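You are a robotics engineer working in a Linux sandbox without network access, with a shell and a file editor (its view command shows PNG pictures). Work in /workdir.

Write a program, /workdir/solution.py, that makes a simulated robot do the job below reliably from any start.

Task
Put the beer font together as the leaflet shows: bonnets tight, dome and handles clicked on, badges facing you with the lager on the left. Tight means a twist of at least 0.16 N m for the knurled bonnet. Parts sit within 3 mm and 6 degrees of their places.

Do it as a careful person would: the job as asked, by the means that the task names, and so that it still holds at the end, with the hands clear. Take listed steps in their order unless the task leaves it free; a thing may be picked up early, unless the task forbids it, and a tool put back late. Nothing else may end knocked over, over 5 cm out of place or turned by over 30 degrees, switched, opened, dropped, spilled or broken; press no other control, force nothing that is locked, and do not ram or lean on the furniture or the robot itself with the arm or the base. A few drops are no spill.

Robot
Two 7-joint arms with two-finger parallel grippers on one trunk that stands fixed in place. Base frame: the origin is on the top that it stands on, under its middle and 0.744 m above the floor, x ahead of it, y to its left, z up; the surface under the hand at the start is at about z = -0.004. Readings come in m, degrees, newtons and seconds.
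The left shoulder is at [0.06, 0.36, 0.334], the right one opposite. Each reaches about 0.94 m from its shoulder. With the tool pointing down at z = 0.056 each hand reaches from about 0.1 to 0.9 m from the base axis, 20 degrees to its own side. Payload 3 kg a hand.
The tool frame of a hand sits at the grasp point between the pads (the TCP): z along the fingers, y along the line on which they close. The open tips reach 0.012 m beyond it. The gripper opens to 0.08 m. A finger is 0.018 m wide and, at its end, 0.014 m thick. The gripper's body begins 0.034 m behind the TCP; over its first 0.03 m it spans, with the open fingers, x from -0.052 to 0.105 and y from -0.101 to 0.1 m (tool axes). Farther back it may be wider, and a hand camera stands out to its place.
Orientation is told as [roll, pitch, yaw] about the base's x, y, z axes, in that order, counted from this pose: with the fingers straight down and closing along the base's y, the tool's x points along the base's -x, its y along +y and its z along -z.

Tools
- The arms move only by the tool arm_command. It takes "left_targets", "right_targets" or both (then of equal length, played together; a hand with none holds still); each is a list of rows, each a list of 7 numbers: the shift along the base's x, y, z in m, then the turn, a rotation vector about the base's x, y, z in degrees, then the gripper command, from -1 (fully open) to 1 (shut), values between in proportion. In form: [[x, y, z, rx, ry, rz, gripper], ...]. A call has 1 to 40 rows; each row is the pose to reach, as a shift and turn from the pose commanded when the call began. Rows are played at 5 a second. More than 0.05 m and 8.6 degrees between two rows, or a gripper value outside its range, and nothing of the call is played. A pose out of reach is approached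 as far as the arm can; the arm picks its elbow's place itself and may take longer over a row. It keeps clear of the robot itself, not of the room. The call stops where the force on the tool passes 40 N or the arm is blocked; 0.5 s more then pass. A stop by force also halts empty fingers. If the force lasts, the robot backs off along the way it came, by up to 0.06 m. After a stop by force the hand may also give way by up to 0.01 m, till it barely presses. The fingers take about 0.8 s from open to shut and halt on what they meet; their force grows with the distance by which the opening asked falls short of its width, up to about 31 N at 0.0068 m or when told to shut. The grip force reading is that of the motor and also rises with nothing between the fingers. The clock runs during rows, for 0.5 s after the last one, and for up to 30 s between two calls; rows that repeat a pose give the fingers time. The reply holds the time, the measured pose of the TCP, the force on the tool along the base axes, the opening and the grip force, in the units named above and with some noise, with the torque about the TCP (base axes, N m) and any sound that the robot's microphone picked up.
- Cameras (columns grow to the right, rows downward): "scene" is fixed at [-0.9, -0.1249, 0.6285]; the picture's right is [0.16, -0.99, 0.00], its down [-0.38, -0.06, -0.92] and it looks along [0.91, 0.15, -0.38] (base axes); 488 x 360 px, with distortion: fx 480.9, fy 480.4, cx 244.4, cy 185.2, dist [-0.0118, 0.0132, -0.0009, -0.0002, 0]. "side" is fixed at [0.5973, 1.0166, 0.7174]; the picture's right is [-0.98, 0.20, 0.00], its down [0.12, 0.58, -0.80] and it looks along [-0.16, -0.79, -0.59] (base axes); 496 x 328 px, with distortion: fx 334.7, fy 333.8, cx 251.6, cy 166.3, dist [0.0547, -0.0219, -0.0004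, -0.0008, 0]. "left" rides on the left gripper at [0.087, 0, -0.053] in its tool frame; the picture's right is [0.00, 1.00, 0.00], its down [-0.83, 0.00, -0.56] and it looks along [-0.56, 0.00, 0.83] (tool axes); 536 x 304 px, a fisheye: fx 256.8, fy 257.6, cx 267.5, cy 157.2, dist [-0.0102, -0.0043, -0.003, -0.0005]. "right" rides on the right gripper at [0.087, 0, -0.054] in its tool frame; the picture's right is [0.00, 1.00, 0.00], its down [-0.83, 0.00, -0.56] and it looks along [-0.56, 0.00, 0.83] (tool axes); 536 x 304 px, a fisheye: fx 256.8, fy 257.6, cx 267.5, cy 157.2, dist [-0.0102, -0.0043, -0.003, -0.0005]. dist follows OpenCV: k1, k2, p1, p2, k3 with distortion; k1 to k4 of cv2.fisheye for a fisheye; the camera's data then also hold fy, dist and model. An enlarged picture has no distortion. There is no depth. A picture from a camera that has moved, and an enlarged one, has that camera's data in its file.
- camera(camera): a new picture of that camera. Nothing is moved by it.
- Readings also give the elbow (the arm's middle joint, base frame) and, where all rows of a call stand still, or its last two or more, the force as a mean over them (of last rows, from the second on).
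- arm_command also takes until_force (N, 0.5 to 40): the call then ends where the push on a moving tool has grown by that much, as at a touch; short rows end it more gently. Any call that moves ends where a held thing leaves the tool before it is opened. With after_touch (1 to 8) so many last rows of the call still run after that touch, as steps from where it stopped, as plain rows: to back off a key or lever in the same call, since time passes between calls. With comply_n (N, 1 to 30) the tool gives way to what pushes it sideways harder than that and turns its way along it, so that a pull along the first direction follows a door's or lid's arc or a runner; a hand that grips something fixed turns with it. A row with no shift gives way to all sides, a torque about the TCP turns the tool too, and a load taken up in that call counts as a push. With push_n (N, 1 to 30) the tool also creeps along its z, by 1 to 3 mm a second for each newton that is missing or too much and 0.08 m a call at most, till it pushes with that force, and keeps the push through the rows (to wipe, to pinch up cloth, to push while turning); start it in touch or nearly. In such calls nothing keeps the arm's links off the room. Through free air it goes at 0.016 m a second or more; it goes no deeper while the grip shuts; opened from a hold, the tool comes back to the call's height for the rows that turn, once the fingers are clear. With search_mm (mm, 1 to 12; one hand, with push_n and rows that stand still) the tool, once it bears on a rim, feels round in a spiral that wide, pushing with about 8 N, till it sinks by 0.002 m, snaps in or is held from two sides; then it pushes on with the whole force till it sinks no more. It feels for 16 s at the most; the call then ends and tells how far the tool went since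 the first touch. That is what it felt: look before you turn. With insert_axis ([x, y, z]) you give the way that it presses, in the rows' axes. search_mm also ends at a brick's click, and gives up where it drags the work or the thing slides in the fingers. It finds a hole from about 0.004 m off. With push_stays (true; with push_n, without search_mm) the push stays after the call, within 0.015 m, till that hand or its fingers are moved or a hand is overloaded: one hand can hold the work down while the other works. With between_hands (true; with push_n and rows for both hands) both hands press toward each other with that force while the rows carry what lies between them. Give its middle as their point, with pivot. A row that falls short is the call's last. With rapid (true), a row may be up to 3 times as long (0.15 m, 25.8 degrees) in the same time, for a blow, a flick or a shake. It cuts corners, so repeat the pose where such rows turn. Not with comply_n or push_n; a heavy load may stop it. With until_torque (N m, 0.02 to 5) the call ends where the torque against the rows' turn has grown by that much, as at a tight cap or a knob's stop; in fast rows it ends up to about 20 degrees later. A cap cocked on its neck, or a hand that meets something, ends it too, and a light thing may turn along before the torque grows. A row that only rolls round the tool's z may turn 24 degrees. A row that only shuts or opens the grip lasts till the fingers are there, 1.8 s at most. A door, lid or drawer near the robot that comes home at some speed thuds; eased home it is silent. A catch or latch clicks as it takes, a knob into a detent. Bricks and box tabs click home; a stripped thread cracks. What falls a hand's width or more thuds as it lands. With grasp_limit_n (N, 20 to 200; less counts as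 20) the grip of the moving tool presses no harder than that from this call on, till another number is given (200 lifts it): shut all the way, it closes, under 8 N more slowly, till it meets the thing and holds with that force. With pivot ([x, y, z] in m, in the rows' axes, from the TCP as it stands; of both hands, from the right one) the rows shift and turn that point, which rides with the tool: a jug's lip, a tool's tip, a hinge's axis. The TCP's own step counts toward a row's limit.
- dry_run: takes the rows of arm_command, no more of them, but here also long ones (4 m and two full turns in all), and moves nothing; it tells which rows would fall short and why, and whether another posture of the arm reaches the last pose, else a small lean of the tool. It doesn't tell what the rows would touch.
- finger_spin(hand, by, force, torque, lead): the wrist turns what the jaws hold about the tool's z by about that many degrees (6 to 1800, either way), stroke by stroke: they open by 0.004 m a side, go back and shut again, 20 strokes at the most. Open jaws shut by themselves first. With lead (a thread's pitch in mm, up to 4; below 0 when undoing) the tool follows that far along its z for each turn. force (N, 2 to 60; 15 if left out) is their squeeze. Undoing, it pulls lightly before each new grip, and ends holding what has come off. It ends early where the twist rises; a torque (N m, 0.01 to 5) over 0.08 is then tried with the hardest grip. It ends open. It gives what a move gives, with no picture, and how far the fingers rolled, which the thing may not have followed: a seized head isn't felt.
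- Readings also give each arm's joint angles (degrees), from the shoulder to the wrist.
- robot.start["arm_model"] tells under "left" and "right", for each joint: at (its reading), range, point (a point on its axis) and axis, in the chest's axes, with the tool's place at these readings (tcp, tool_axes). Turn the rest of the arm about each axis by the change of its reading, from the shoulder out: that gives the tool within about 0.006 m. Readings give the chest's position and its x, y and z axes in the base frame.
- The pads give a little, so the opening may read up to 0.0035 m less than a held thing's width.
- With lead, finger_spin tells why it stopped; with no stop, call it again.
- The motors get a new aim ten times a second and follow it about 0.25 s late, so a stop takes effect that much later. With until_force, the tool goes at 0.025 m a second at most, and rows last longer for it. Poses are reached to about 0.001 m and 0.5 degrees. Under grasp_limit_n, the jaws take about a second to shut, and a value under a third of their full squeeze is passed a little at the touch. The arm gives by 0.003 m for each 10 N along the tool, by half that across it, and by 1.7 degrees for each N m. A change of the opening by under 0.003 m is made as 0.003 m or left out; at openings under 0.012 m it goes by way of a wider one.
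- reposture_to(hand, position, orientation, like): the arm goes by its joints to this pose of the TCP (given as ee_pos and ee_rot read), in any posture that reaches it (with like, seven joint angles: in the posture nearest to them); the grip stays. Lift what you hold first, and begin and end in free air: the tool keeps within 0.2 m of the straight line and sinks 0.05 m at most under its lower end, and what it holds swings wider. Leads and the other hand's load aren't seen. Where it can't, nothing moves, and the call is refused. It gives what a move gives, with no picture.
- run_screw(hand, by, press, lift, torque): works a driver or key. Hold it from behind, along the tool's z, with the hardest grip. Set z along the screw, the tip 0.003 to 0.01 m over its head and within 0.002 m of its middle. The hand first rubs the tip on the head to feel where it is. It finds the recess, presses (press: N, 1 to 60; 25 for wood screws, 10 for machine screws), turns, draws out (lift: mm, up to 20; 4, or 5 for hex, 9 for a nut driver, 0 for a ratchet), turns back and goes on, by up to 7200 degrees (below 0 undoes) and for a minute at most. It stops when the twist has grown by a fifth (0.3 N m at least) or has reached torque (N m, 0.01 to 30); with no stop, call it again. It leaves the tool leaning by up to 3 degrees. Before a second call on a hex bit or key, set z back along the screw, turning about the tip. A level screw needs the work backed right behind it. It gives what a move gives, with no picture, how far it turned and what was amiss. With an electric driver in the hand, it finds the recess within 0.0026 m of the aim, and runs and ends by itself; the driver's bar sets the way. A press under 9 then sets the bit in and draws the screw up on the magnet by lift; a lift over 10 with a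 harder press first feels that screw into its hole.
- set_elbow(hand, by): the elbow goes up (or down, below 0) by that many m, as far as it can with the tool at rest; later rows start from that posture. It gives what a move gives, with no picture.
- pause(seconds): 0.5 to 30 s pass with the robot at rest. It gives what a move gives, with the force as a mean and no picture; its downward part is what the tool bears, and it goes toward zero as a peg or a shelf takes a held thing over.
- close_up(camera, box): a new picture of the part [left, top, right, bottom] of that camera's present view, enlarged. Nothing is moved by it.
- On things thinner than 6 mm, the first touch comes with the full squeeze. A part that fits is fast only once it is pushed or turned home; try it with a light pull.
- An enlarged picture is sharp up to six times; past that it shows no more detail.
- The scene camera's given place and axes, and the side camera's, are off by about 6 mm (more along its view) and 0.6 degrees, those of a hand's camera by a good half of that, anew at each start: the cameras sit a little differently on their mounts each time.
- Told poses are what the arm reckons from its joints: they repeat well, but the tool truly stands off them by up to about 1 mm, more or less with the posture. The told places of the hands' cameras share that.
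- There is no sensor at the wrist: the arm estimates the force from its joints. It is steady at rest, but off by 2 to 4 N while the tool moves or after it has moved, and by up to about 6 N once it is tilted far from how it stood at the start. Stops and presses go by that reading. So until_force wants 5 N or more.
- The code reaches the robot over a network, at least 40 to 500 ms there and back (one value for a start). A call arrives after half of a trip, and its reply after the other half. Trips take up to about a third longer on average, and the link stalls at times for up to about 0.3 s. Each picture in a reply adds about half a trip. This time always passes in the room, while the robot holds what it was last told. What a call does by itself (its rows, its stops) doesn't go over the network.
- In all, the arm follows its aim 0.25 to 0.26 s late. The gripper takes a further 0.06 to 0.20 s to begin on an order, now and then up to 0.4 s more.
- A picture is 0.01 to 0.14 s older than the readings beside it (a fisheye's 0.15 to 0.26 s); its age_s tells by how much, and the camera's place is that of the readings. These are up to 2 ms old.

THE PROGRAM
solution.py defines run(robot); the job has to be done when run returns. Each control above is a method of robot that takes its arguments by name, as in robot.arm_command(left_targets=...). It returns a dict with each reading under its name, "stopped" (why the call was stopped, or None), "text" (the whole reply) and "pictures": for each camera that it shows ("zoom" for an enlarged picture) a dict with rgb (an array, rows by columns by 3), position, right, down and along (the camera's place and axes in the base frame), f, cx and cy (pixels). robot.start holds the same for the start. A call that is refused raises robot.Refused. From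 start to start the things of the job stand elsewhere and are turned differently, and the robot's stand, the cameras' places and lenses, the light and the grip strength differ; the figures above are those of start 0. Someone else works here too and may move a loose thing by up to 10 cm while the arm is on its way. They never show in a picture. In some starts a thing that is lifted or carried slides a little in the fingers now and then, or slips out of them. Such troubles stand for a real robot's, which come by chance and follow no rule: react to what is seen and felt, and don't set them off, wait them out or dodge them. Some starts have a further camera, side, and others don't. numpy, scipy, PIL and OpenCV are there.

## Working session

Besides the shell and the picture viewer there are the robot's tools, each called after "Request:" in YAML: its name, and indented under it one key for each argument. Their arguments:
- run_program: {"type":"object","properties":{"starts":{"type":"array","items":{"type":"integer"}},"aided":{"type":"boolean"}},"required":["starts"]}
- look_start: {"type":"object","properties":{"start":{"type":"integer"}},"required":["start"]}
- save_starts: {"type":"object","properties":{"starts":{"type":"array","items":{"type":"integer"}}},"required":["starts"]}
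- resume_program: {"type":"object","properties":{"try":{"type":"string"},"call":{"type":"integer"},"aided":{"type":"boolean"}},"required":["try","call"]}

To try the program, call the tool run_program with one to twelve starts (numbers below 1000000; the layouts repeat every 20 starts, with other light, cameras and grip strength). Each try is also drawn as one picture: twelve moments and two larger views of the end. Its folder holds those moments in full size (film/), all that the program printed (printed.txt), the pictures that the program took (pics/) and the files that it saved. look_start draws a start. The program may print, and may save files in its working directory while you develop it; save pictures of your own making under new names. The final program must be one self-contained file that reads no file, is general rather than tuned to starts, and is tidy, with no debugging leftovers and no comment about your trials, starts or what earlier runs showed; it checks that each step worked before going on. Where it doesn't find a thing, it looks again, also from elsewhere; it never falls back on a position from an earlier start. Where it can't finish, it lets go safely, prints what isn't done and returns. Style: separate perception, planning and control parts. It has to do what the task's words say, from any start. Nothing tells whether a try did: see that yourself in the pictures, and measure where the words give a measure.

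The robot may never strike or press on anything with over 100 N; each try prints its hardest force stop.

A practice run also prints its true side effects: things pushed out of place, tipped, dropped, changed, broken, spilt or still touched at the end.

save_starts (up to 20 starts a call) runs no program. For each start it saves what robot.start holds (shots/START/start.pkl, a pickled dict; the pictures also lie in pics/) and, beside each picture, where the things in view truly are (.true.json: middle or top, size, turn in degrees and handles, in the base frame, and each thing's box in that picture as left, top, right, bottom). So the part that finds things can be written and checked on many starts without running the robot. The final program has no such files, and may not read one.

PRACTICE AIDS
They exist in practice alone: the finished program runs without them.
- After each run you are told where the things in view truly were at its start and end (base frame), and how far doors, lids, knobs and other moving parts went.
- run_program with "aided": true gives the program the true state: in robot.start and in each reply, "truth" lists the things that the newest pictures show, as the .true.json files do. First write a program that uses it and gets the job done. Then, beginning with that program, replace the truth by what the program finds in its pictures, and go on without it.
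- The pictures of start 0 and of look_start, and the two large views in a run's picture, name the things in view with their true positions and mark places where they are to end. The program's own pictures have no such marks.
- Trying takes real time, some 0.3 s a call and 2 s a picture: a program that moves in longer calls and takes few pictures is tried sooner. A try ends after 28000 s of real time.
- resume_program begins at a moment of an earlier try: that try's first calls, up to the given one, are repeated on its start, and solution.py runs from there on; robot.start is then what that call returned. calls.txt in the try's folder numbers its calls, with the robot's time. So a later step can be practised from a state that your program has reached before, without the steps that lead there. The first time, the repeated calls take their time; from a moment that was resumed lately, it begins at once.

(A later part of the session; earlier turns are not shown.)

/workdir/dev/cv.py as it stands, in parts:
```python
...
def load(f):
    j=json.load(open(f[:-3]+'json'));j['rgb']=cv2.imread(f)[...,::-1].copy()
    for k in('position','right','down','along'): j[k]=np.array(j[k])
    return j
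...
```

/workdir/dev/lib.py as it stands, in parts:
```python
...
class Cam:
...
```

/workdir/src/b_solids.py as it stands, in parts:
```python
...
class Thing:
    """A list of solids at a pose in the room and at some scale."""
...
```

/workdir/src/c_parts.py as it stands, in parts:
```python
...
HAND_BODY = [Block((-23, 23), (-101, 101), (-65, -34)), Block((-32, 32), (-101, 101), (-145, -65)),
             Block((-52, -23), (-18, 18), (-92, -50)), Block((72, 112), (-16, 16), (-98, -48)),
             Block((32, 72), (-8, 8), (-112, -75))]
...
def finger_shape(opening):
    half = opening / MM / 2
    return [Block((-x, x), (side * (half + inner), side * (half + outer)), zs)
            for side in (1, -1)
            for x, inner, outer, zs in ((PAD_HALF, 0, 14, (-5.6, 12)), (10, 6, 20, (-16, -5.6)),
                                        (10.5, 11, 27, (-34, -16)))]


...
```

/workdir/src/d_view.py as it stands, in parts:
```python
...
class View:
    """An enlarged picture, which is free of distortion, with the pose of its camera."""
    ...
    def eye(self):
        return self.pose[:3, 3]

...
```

```bash
cd /workdir && cat src/h_space.py src/m_control.py dev/dbg.py dev/e5.py dev/lib.py dev/build.sh
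```

```text
class Balls:
    """An obstacle made of balls."""

    def __init__(self, middles, radii):
        self.middles, self.radii = middles, radii

    def corners(self):
        return np.vstack([self.middles - self.radii[:, None], self.middles + self.radii[:, None]])

    def distance(self, points):
        return (cdist(points, self.middles) - self.radii).min(1)


class Space:
    """What one arm must keep clear of, with its fingers so far open and perhaps with a load."""

    AMPLE = 0.04
    FROM_ITSELF = 0.012

    def __init__(self, kinematics, obstacles, table, opening, load=None):
        self.kinematics, self.table = kinematics, table
        self.obstacles = [(o, o.corners().min(0), o.corners().max(0)) for o in obstacles]
        self.fine = self.tool_points(opening, load, 0.005, 0.014)
        self.coarse = self.tool_points(opening, load, 0.015, 0.03)

    @staticmethod
    def tool_points(opening, load, small, large):
        """Points all over the hand and its load, each with the room that it needs."""
        groups = [(Thing("fingers", finger_shape(opening), np.eye(4)).surface(small), 0.0),
                  (Thing("hand", HAND_BODY, np.eye(4)).surface(large), 0.002)]
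        if load is not None:
            groups.append((load.surface(2 * small), 0.0))
        return (np.vstack([points for points, _ in groups]),
                np.concatenate([np.full(len(points), room) for points, room in groups]))

    def gap(self, points, radii):
        """The least gap of each row of balls to the obstacles, up to AMPLE."""
        gaps = np.full(len(points), self.AMPLE)
        reach = radii.max() + self.AMPLE
        lows, highs = points.min(1) - reach, points.max(1) + reach
        for obstacle, low, high in self.obstacles:
            rows = np.flatnonzero(((lows < high) & (highs > low)).all(1))
            near = points[rows]
            row, column = np.nonzero(((near > low - reach) & (near < high + reach)).all(2))
            if len(row):
                depth = obstacle.distance(near[row, column]) - radii[column]
                np.minimum.at(gaps, rows[row], depth)
        return gaps

    def tool_gap(self, poses, fine=True):
        points, room = self.fine if fine else self.coarse
        points = carried(poses, points)
        above = (points[..., 2] - room).min(1) - self.table
        if fine:
            above[above > 0] = self.AMPLE
        return np.minimum(self.gap(points, room), above)

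    def arm_gap(self, postures):
        kinematics = self.kinematics
        frames = kinematics.frames(postures)
        balls, radii, link = kinematics.balls(frames), kinematics.radii, kinematics.ball_link
        free, room = balls[:, link >= 2], radii[link >= 2] + 0.008
        gaps = np.minimum(self.gap(free, room), (free[..., 2] - room).min(1) - self.table)
        outer = np.concatenate([balls[:, link >= 4], carried(frames[:, -1], self.coarse[0])], 1)
        room = np.concatenate([radii[link >= 4], self.coarse[1]]) + self.FROM_ITSELF
        for index in np.flatnonzero(link < 2):
            apart = length(outer - balls[:, index, None]) - room - radii[index]
            gaps = np.minimum(gaps, apart.min(1))
        return gaps

    def whole_gap(self, postures):
        return np.minimum(self.arm_gap(postures),
                          self.tool_gap(self.kinematics.tool(postures), fine=False))

    def reach(self, paths, leans=(0, 35, -35, 75, -75), also=None):
        """The best postures along each path of tool poses, and their cost (inf if there are none).

        Postures are sought for the first pose of a path and followed from there.
        """
        kinematics = self.kinematics
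        best = np.zeros((*paths.shape[:2], 7))
        costs = np.full(len(paths), np.inf)
        starts = [kinematics.seeds(paths[:, 0], lean) for lean in leans] if len(paths) else []
        if also is not None:
            starts.append(np.tile(also, (len(paths), 1)))
        for seeds in starts:
            rows = np.flatnonzero(costs > 0.3)
            postures, cost = seeds[rows, None], np.zeros(len(rows))
            for step in range(paths.shape[1]):
                found, good = kinematics.solve(paths[rows, step], postures[:, -1])
                if step:
                    good &= np.abs(found - postures[:, -1]).max(1) < 28
                postures = np.concatenate([postures, found[:, None]], 1)[good]
                rows, cost = rows[good], cost[good]
                if not len(rows):
                    break
                cost = np.maximum(cost, self.awkwardness(postures[:, -1]))
            better = cost < costs[rows]
            if better.any():
                best[rows[better]], costs[rows[better]] = postures[better, 1:], cost[better]
        return best, costs

    def awkwardness(self, postures):
        """Grows near obstacles, near the joints' ends and with a low or stretched elbow."""
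        gap = self.arm_gap(postures)
        elbow = self.kinematics.frames(postures)[:, 3, 2, 3]
        cost = (1.5 * (1 - gap / self.AMPLE) ** 2
                + np.clip(1 - self.kinematics.slack(postures) / 12, 0, 1) ** 2
                + 3 * np.maximum(0.55 - elbow, 0)
                + np.clip(1 - (postures[:, 3] - 27) / 30, 0, 2) ** 2)
        return np.where(gap > 0, cost, np.inf)

    def route(self, start, goal, avoid=()):
        """Postures that lead from start to goal in straight moves of the joints, or None."""
        kinematics = self.kinematics
        ends = np.array([start, goal])
        end_points = kinematics.tool(ends)[:, :3, 3]
        end_gaps = np.minimum(self.whole_gap(ends) - 0.002, 0.008)

        def clear(postures):
            away = cdist(kinematics.tool(postures)[:, :3, 3], end_points)
            return self.whole_gap(postures) > np.minimum((end_gaps + 0.12 * away).min(1), 0.025)

        def passable(a, b):
            if any(np.abs(np.concatenate([a, b]) - move).max() < 3 for move in avoid):
                return False
            postures = np.linspace(a, b, int(length((b - a) * JOINT_LEVERS) / 0.8) + 3)
            track = kinematics.tool(postures)[:, :3, 3]
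            if (track[:, 2].min() < track[[0, -1], 2].min() - 0.035
                    or length(track - np.linspace(track[0], track[-1], len(track))).max() > 0.16):
                return False
            return clear(postures[1::6]).all() and clear(postures).all()

        if passable(start, goal):
            return [goal]
        random = np.random.default_rng(len(avoid))
        nodes, known = ends, {(0, 1): False}
        for spread in (0, 12, 25, 40):
            extra = self.raised(np.linspace(start, goal, 5))
            if spread:
                extra = np.vstack([nodes, extra])
                extra = extra[random.integers(len(extra), size=90)]
                extra = np.clip(extra + random.normal(0, spread, extra.shape), *kinematics.limits)
            nodes = np.vstack([nodes, extra[clear(extra)]])
            weights = cdist(nodes * JOINT_LEVERS, nodes * JOINT_LEVERS) + 8
            for _ in range(150):
                for (i, j), good in known.items():
                    if not good:
                        weights[i, j] = weights[j, i] = np.inf
                before = dijkstra(weights, indices=1, return_predecessors=True)[1]
                if before[0] < 0:
                    break
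                chain = [0]
                while chain[-1] != 1:
                    chain.append(before[chain[-1]])
                for pair in zip(chain, chain[1:]):
                    if pair not in known:
                        known[pair] = passable(*nodes[list(pair)])
                    if not known[pair]:
                        break
                else:
                    return list(nodes[chain[1:]])
        return None

    def raised(self, postures):
        """The postures, and others like them with the tool higher or farther from the shoulder."""
        kinematics, found = self.kinematics, [postures[1:-1]]
        tools = kinematics.tool(postures)
        outward = unit((tools[:, :3, 3] - kinematics.shoulder) * [1, 1, 0])
        for rise, out in ((0.06, 0), (0.14, 0), (0.25, 0), (0.36, 0), (0.05, 0.08), (0.3, 0.1),
                          (0.05, -0.08), (0.3, -0.08)):
            poses = tools.copy()
            poses[:, :3, 3] += outward * out
            poses[:, 2, 3] = np.minimum(poses[:, 2, 3] + rise, 0.5)
            solutions, good = kinematics.solve(poses, postures)
            found.append(solutions[good])
        return np.vstack(found)


# ======================================================================================
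# Control
# ======================================================================================

class Setback(Exception):
    """A step did not work; it may be tried again."""


class Arm:
    """Moves one arm and its fingers. Both arms share the newest readings."""

    WIDEST = 0.08

    def __init__(self, robot, side, readings):
        self.robot, self.side, self.readings = robot, side, readings
        self.kinematics = Kinematics(side, robot.start)
        self.opening = self.WIDEST
        self.load = None
        self.resting = True
        self.camera = Camera(self, robot.start["pictures"][side])

    def reading(self, name):
        return np.array(self.readings[f"{self.side}_{name}"], float)

    @property
    def pose(self):
        pose = shift(self.reading("ee_pos"))
        pose[:3, :3] = Rotation.from_euler("xyz", self.reading("ee_rot"), degrees=True).as_matrix()
        return pose @ DOWNWARD

    @property
    def posture(self):
        return self.reading("joint angles")

    @property
    def width(self):
        return float(self.reading("width"))

    def hand(self):
        return Thing("hand", finger_shape(self.width) + HAND_BODY[:1], self.pose)

    def obstacle(self):
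        """This arm as the other one has to see it."""
        kinematics = self.kinematics
        hand = apply(self.pose, np.array([(0, 0, -20), (0, 65, -75), (0, -65, -75), (70, 0, -75)]) * MM)
        return Balls(np.vstack([kinematics.balls(kinematics.frames(self.posture))[0], hand]),
                     np.concatenate([kinematics.radii, [0.06] * len(hand)]) + Space.FROM_ITSELF)

    def call(self, name, **arguments):
        reply = getattr(self.robot, name)(**arguments)
        self.readings.update(reply)
        self.resting = name == "pause"
        return reply

    def rest(self, seconds=0.5):
        return self.call("pause", seconds=seconds)

    def row(self, step):
        grip = np.clip(1 - 2 * self.opening / self.WIDEST, -1, 1)
        return [*map(float, step[:3]), *map(float, np.degrees(step[3:6])), float(grip)]

    def play(self, steps, **options):
        return self.call("arm_command", **{f"{self.side}_targets": [self.row(s) for s in steps]},
                         **options)

    def move(self, goal, speed=0.1, **options):
        """Moves the tool straight to a pose."""
        step = difference(self.pose, goal)
        count = math.ceil(max(length(step[:3]) / (speed * 0.2), length(step[3:]) / 0.1, 1))
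        count = min(count, 40)
        return self.play([step * (k + 1) / count for k in range(count)], **options)

    def set_opening(self, opening, **options):
        self.opening = opening
        return self.play([np.zeros(6)] * 3, **options)

    def travel(self, space, goal):
        """Goes round the obstacles to a posture."""
        refused = []
        while len(refused) < 6:
            route = space.route(self.posture, goal, refused)
            if route is None:
                break
            for posture in route:
                if not self.reposture(posture):
                    refused.append(np.concatenate([self.posture, posture]))
                    break
            else:
                return
        raise Setback(f"the {self.side} arm finds no way")

    def reposture(self, posture):
        pose = self.kinematics.tool(posture)[0] @ DOWNWARD
        angles = Rotation.from_matrix(pose[:3, :3]).as_euler("xyz", degrees=True)
        try:
            reply = self.call("reposture_to", hand=self.side, position=pose[:3, 3].tolist(),
                              orientation=angles.tolist(), like=posture.tolist())
        except self.robot.Refused:
            return False
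        if reply["stopped"]:
            raise Setback(reply["stopped"])
        return np.abs(self.posture - posture).max() < 8


class Camera:
    """The camera on a hand. Its correction says how it truly sits on its mount."""

    def __init__(self, arm, picture):
        self.arm = arm
        self.correction = np.eye(4)
        self.focal = np.array([picture["f"], picture["fy"]])
        self.centre = np.array([picture["cx"], picture["cy"]])
        self.size = np.array(picture["rgb"].shape[1::-1])
        self.mount = inverse(arm.pose) @ View(picture, self).told

    def enlarge(self, box):
        arm = self.arm
        if not arm.resting:
            arm.rest()
        reply = arm.robot.close_up(camera=arm.side, box=[float(value) for value in box])
        return View(reply["pictures"]["zoom"], self, [arm.hand()])

    def view_of(self, middle, radius):
        """An enlarged picture of a ball in the room."""
        local = apply(inverse(self.arm.pose @ self.mount @ self.correction), middle)
        aside = math.atan2(length(local[:2]), local[2])
        pixel = np.clip(self.centre + self.focal * aside * unit(local[:2]), 0, self.size)
        half = np.clip(self.focal[0] * math.atan(radius / length(local)), 25, 150)
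        return self.enlarge([*np.maximum(pixel - half, 0), *np.minimum(pixel + half, self.size)])


import pickle, time
class Spy:
    "logs every call; keeps the pictures' data"
    def __init__(s,robot):
        s.r=robot;s.start=robot.start;s.Refused=robot.Refused;s.n=0;s.f=open('log.txt','w');s.t0=time.time()
    def log(s,*a):
        print(*a,file=s.f,flush=True)
    def __getattr__(s,name):
        def call(**kw):
            side=kw.get('hand') or kw.get('camera') or ('left' if 'left_targets' in kw else 'right' if 'right_targets' in kw else s.__dict__.get('side','left'))
            s.side=side
            brief={k:(v if not k.endswith('targets') else (len(v),np.round(np.array(v[-1])*[1e3,1e3,1e3,1,1,1,1],1).tolist())) for k,v in kw.items() if k not in('hand','camera','position','orientation','like','box')}
            try: o=getattr(s.r,name)(**kw)
            except s.Refused as e:
                s.log('   REFUSED',name,side,np.round(kw.get('like',[])),np.round(kw.get('position',[]),3),e);raise
            s.n+=1
            if 'time' in o and name!='pause':
                std=('stopped','text','time','pictures','truth','chest position','chest axes')
                extra={k:v for k,v in o.items() if k not in std and not k.startswith(('left_','right_')) and 'joints allow' not in k}
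                s.log(f"   #{s.n} t{o['time']:.0f}/{time.time()-s.t0:.0f}",name[:6],side[0],brief or '',o[side+'_ee_pos'],o[side+'_ee_rot'],'F',o[side+'_force'],'w',o[side+'_width'],o[side+'_gripper_force'],np.round(o[side+'_joint angles']).astype(int).tolist() if name=='reposture_to' else '',o['stopped'] or '',extra or '')
            if 'truth' in o: s.truth=o['truth']
            return o
        return call
def pack(v):
    return dict(jpg=cv2.imencode('.png',v.rgb)[1],f=v.focal,cx=v.centre[0],cy=v.centre[1],told=v.told,side=v.camera.arm.side,corr=v.camera.correction.copy(),hand=(v.hand[0].pose,v.hand[0].solids[0].bounds[0,1]*2e-3))
def run(robot):
    robot=Spy(robot);rd=dict(robot.start)
    arms={s:Arm(robot,s,rd) for s in SIDES};D=[]
    stand=Thing('stand',stand_shape(),np.eye(4))
    def space(a): return Space(a.kinematics,[stand]+[o.obstacle() for o in arms.values() if o is not a],0.29,0.08)
    for a in sorted(arms.values(),key=lambda a:-a.pose[1,3]*SIDES[a.side]): a.travel(space(a),PARKED)
    for side,a in arms.items():
        sg=-SIDES[side]
        for k,(x,y,yaw) in enumerate([(0.38,-0.48,-10),(0.50,-0.22,15),(0.36,-0.04,50),(0.17,-0.12,65)]):
            R=turn('z',yaw*sg)@turn('y',25)@DOWNWARD
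            T=shift(np.array([x,y*sg,0.53])-(R@a.camera.mount)[:3,3])@R
            sp=space(a);q,c=sp.reach(T[None,None]);robot.log(k,c,q.round(),sp.whole_gap(q[0]))
            a.travel(sp,q[0,0])
            for box in([160,0,376,225],[60,20,200,225],[336,20,476,225]):
                D.append(('s',k,pack(a.camera.enlarge(box))))
            if k in(0,1):
                for s in(1,-1): D.append(('f',k,pack(a.camera.view_of(apply(a.pose,[0.006,s*0.046,0.003]),0.016))))
        a.travel(space(a),PARKED)
    pickle.dump(D,open('survey.pkl','wb'))
import os
os.environ["OMP_NUM_THREADS"]=os.environ["OPENBLAS_NUM_THREADS"]="1"
import glob,os
for _f in sorted(glob.glob('/workdir/src/*.py')):
    exec(compile(open(_f).read(),_f,'exec'),globals())
import pickle
from mont import mont
class Cam:
    def __init__(s): s.correction=np.eye(4)
def draw(view,things,spacing=1.5e-3,scale=1,flip=True,color=(0,255,0)):
    im=cv2.resize(view.rgb[...,::-1],None,fx=scale,fy=scale,interpolation=cv2.INTER_CUBIC)
    for t in things:
        P,_=view.outline(t,spacing)
        for u,v in (view.project(P)+0.5)*scale-0.5:
            cv2.circle(im,(int(u*16),int(v*16)),8,color,-1,cv2.LINE_AA,4)
    return im[::-1,::-1].copy() if flip else im
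#!/bin/bash
cd /workdir; cat src/*.py "$@" > solution.py; python3 -m py_compile solution.py; rm -rf __pycache__
```

```bash
cd /workdir && cat dev/m1.py dev/tab.py dev/mont.py && cat >> dev/lib.py <<'EOF'
def unpack(p,cam):
    rgb=cv2.imdecode(p['jpg'],1);T=p['told']
    pic=dict(rgb=rgb,f=p['f'],cx=p['cx'],cy=p['cy'],position=T[:3,3],right=T[:3,0],down=T[:3,1],along=T[:3,2])
    v=View(pic,cam,[Thing('hand',finger_shape(p['hand'][1])+HAND_BODY[:1],p['hand'][0])]);v.side=p['side']
    return v
EOF
cat > dev/t6.py <<'EOF'
from lib import *
D=pickle.load(open('/workdir/runs/007_start0/survey.pkl','rb'))
cam=Cam()
fs=[]
S=[(k,unpack(p,cam)) for t,k,p in D if t=='s']
for i,(k,v) in enumerate(S): print(k,v.side,v.rgb.shape,v.focal,v.centre,v.eye.round(3))
rows=[]
for i in range(0,len(S),3):
    ims=[S[i+j][1].rgb[::-1,::-1,::-1] for j in (2,0,1)]
    ims=[cv2.resize(m,(int(m.shape[1]*300/m.shape[0]),300),interpolation=cv2.INTER_AREA) for m in ims]
    rows.append(np.hstack(ims))
im=np.vstack([np.hstack([rows[i],rows[i+4]]) for i in range(4)])
cv2.imwrite('/workdir/v/a.png',im);print(im.shape)
EOF
cd dev && python3 t6.py
```

```text
from lib import *
D=pickle.load(open('d1.pkl','rb'))
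dims=dict(px0=-165,px1=45,py=110,pz=6,sx0=-36,sx1=29,sy=96,sr=4.5,sz=6.5,fr=35,fz=10,cr=25,cz=232,cr2=26,bz=192,br=18,by=98,slx=7.3,sl0=31,sl1=90,slz=221,tx=-75,ty=61,tz=208,nr=12.5,nri=10,tr=15,tz1=198,tz0=175,ar=8,az=190,pz0=137,pr0=5,pr1=8)
def font(d):
    g=type('g',(),d)
    S=[Block((g.px0,g.px1),(-g.py,g.py),(0,g.pz)),
       Lathe([(g.fr,g.pz),(g.fr,g.fz),(g.cr,g.fz+8),(g.cr,g.cz-12),(g.cr2,g.cz-12),(g.cr2,g.cz)],rings=[(g.cr2,g.cz)]),
       Lathe([(g.br-2,-g.by),(g.br,2-g.by),(g.br,g.by-2),(g.br-2,g.by)],pose=shift(0,0,g.bz)@turn('x',90))]
    for s in(1,-1):
        S+=[Block((-g.slx,g.slx),(s*g.sl0,s*g.sl1),(g.bz+15,g.slz)),
            Lathe([(g.pr0,g.pz0),(g.pr1,g.tz0-3),(g.tr-3,g.tz0-3),(g.tr,g.tz0),(g.tr,g.tz1),(g.nr,g.tz1),(g.nr,g.tz)],rings=[(g.nr,g.tz),(g.nri,g.tz)],pose=shift(g.tx,s*g.ty,0)),
            Lathe([(g.ar,g.tx),(g.ar,0)],pose=shift(0,s*g.ty,g.az)@turn('y',90))]
        S+=[Lathe([(g.sr,g.pz-1),(g.sr,g.sz)],rings=[(g.sr,g.sz)],outlined=False,pose=shift(x,s*g.sy,0)) for x in(g.sx0,g.sx1)]
    return S
def rawpts(S,eye,counts):
    "closest-point derivative helper: dense outline without visibility"
    P=[];T=[]
    for s in S:
        for e in s.edges(apply(inverse(s.pose),eye),counts):
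            P.append(apply(s.pose,e[0]));T.append(e[1]@s.pose[:3,:3].T)
    return np.vstack(P),np.vstack(T)
from scipy.spatial import cKDTree
def measure(build,dims,th,views,groups,sched,free,posesig,gsig,spacing=2e-3,camfree=True):
    keys=[k for k in dims if k in free];ng=max(groups)+1
    G=np.zeros((ng,6));told=[v.told.copy() for v in views];tot=np.zeros(7);d0=dict(dims)
    for reach,dsig,gs in sched:
        n=13+len(keys)+6*ng;E=[];JJ=[];WW=[];RR=[];PX=[]
        for v,g in zip(views,groups):
            P,T=v.outline(th,spacing)
            if len(P)<5: continue
            m,w=v.edge_planes(P,T,reach);r=((P-v.eye)*m).sum(1)
            J=np.zeros((len(P),n));arm=P-th.origin
            J[:,:3]=m;J[:,3:6]=np.cross(arm,m);J[:,6]=(arm*m).sum(1)
            C=v.pose[:3,:3];Jc=np.hstack([-m@C,-np.cross(P-v.eye,m)@C])
            J[:,7:13]=Jc;o=13+len(keys)+6*g;J[:,o:o+6]=Jc
            if dsig>0.01:
              Pl=th.drawn(P);e=th.drawn(v.eye)
              for i,k in enumerate(keys):
                Q,_=rawpts(build({**dims,k:dims[k]+0.004}),e,spacing/MM)
                dd,ix=cKDTree(Q).query(Pl)
                J[:,13+i]=np.where(dd<0.03,((th.point(Q[ix])-P)*m).sum(1)/0.004,0)
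            JJ.append(J);WW.append(w);RR.append(r);PX.append(r*0+v.pixel_size(P.mean(0)));E.append(np.abs(r))
        sig=np.concatenate([posesig,np.array([3e-3]*3+[0.006]*3)*(1 if camfree else 1e-5),[dsig]*len(keys),np.tile(np.array(gsig)*gs,ng)])
        cur=np.concatenate([tot,np.zeros(6),[dims[k]-d0[k] for k in keys],G.ravel()])
        J=np.vstack(JJ);w0=np.concatenate(WW);r=np.concatenate(RR);px=np.concatenate(PX);x=np.zeros(n)
        for f in(1,.7,.5,.35,.25,.25,.25,.25):
            sg=np.maximum(reach*f,0.6*px);w=w0/(1+((r+J@x)/sg)**2)**2/sg**2
            x=np.linalg.solve(J.T@(J*w[:,None])+np.diag(1/sig**2),-J.T@(r*w)-cur/sig**2)
        tot+=x[:7]
        for i,k in enumerate(keys): dims[k]+=x[13+i]
        th=Thing(th.kind,build(dims),nudged(th.pose,x[:6]),th.scale*(1+x[6]))
        cam=views[0].camera;cam.correction=cam.correction@nudged(np.eye(4),x[7:13])
        G+=x[13+len(keys):].reshape(-1,6)
        for v,g,t in zip(views,groups,told): v.told=t@nudged(np.eye(4),G[g])
        E=np.concatenate(E)
    if 1:
        print(reach,'med',round(np.median(E)*1e3,3),np.round(th.origin*1e3,2),round(heading(th.pose[:3,0]),2),round(th.scale,4),np.round(difference(np.eye(4),cam.correction)*[1e3,1e3,1e3,57.3,57.3,57.3],2))
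    print({k:round(float(v),2) for k,v in dims.items()})
    return th,G
if __name__=='__main__':
    np.set_printoptions(suppress=True,linewidth=150)
    cam=Cam();idx=[i for i in range(54) if i%6<4]
    V=[View(D[i],cam) for i in idx]
    th=Thing('font',font(dims),shift(0.4206,-0.0586,-0.002)@turn('z',6.3),0.168/0.18)
    sched=[(8e-3,1e-3,1e-3)]*3+[(4e-3,1e-3,1e-3)]*2+[(3e-3,3,1e-3)]*3+[(1.5e-3,3,1e-3)]*2+[(1.5e-3,3,1)]+[(0.8e-3,3,1)]*3
    th,G=measure(font,dims,th,V,[i//6 for i in idx],sched,dims,[.01,.01,.01,1e-7,1e-7,.1,1e-7],[3e-4]*3+[5e-4]*3)
    print(np.round(G*[1e3,1e3,1e3,57.3,57.3,57.3],2))
    pickle.dump((dims,th.pose,cam.correction,G),open('m1.pkl','wb'))
    mont([draw(V[i],[th],2.5e-3,1.5) for i in(1,4,16,17)],'../v/a.png',2)
import json,glob,pickle,sys
def things(s):
    T={}
    for f in glob.glob(f'/workdir/shots/{s}/pics/*.true.json'):
        for t in json.load(open(f))['things']:
            T[(t['name'],tuple(t['centre']))]=t
    return sorted(T.values(),key=lambda t:t['name'])
if __name__=='__main__':
  import collections
  R=collections.defaultdict(list)
  for s in range(20):
    d=pickle.load(open(f'shots/{s}/start.pkl','rb'))
    print(s,d['left_ee_pos'],d['right_ee_pos'],d['left_ee_rot'],[(c,p['rgb'].shape[:2],p['f'],p.get('model')) for c,p in d['pictures'].items() if c in('left',)], [round(float(x),3) for x in d['pictures']['left']['position']-d['left_ee_pos']], d['pictures']['left']['along'],d['arm_model']['left']['point'][0])
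    for t in things(s):
        R[t['name']].append((s,t))
  for n,l in R.items():
    if 'candle' in n: continue
    print(n, sorted(set(tuple(t['size']) for s,t in l)), set(k for s,t in l for k in t))
    print('; '.join(f"{s}:{t['centre'][0]:.2f},{t['centre'][1]:.2f},{t['centre'][2]*1000:.0f} y{t['yaw']:.0f}"+(f" t{t['tilt']}" if t.get('tilt') else '') for s,t in l))
import cv2,sys,numpy as np
def mont(files,out,cols=2,scale=1.0):
    ims=[cv2.imread(f) if isinstance(f,str) else f for f in files]
    ims=[cv2.resize(i,None,fx=scale,fy=scale,interpolation=cv2.INTER_CUBIC) for i in ims]
    h=max(i.shape[0] for i in ims);w=max(i.shape[1] for i in ims)
    rows=(len(ims)+cols-1)//cols
    M=np.zeros((rows*h,cols*w,3),np.uint8)
    for k,i in enumerate(ims):
        M[k//cols*h:k//cols*h+i.shape[0],k%cols*w:k%cols*w+i.shape[1]]=i
    cv2.imwrite(out,M)
if __name__=='__main__':
    mont(sys.argv[4:],sys.argv[1],int(sys.argv[2]),float(sys.argv[3]))
0 left (536, 536, 3) 509.9 [266.3 388.9] [0.38 0.48 0.53]
0 left (536, 536, 3) 451.1 [612.6 373.7] [0.38 0.48 0.53]
0 left (536, 536, 3) 449.2 [-78.9 373.7] [0.38 0.48 0.53]
1 left (536, 536, 3) 509.9 [266.3 388.9] [0.5  0.22 0.53]
1 left (536, 536, 3) 451.1 [612.6 373.7] [0.5  0.22 0.53]
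1 left (536, 536, 3) 449.2 [-78.9 373.7] [0.5  0.22 0.53]
2 left (536, 536, 3) 509.9 [266.3 388.9] [0.36 0.04 0.53]
2 left (536, 536, 3) 451.1 [612.6 373.7] [0.36 0.04 0.53]
2 left (536, 536, 3) 449.2 [-78.9 373.7] [0.36 0.04 0.53]
3 left (536, 536, 3) 509.9 [266.3 388.9] [0.17 0.12 0.53]
3 left (536, 536, 3) 451.1 [612.6 373.7] [0.17 0.12 0.53]
3 left (536, 536, 3) 449.2 [-78.9 373.7] [0.17 0.12 0.53]
0 right (536, 536, 3) 509.9 [266.3 388.9] [ 0.379 -0.48   0.53 ]
0 right (536, 536, 3) 451.1 [612.6 373.7] [ 0.379 -0.48   0.53 ]
0 right (536, 536, 3) 449.2 [-78.9 373.7] [ 0.379 -0.48   0.53 ]
1 right (536, 536, 3) 509.9 [266.3 388.9] [ 0.5  -0.22  0.53]
1 right (536, 536, 3) 451.1 [612.6 373.7] [ 0.5  -0.22  0.53]
1 right (536, 536, 3) 449.2 [-78.9 373.7] [ 0.5  -0.22  0.53]
2 right (536, 536, 3) 509.9 [266.3 388.9] [ 0.359 -0.04   0.53 ]
2 right (536, 536, 3) 451.1 [612.6 373.7] [ 0.359 -0.04   0.53 ]
2 right (536, 536, 3) 449.2 [-78.9 373.7] [ 0.359 -0.04   0.53 ]
3 right (536, 536, 3) 509.9 [266.3 388.9] [ 0.17 -0.12  0.53]
3 right (536, 536, 3) 451.1 [612.6 373.7] [ 0.17 -0.12  0.53]
3 right (536, 536, 3) 449.2 [-78.9 373.7] [ 0.17 -0.12  0.53]
(1200, 1800, 3)
```

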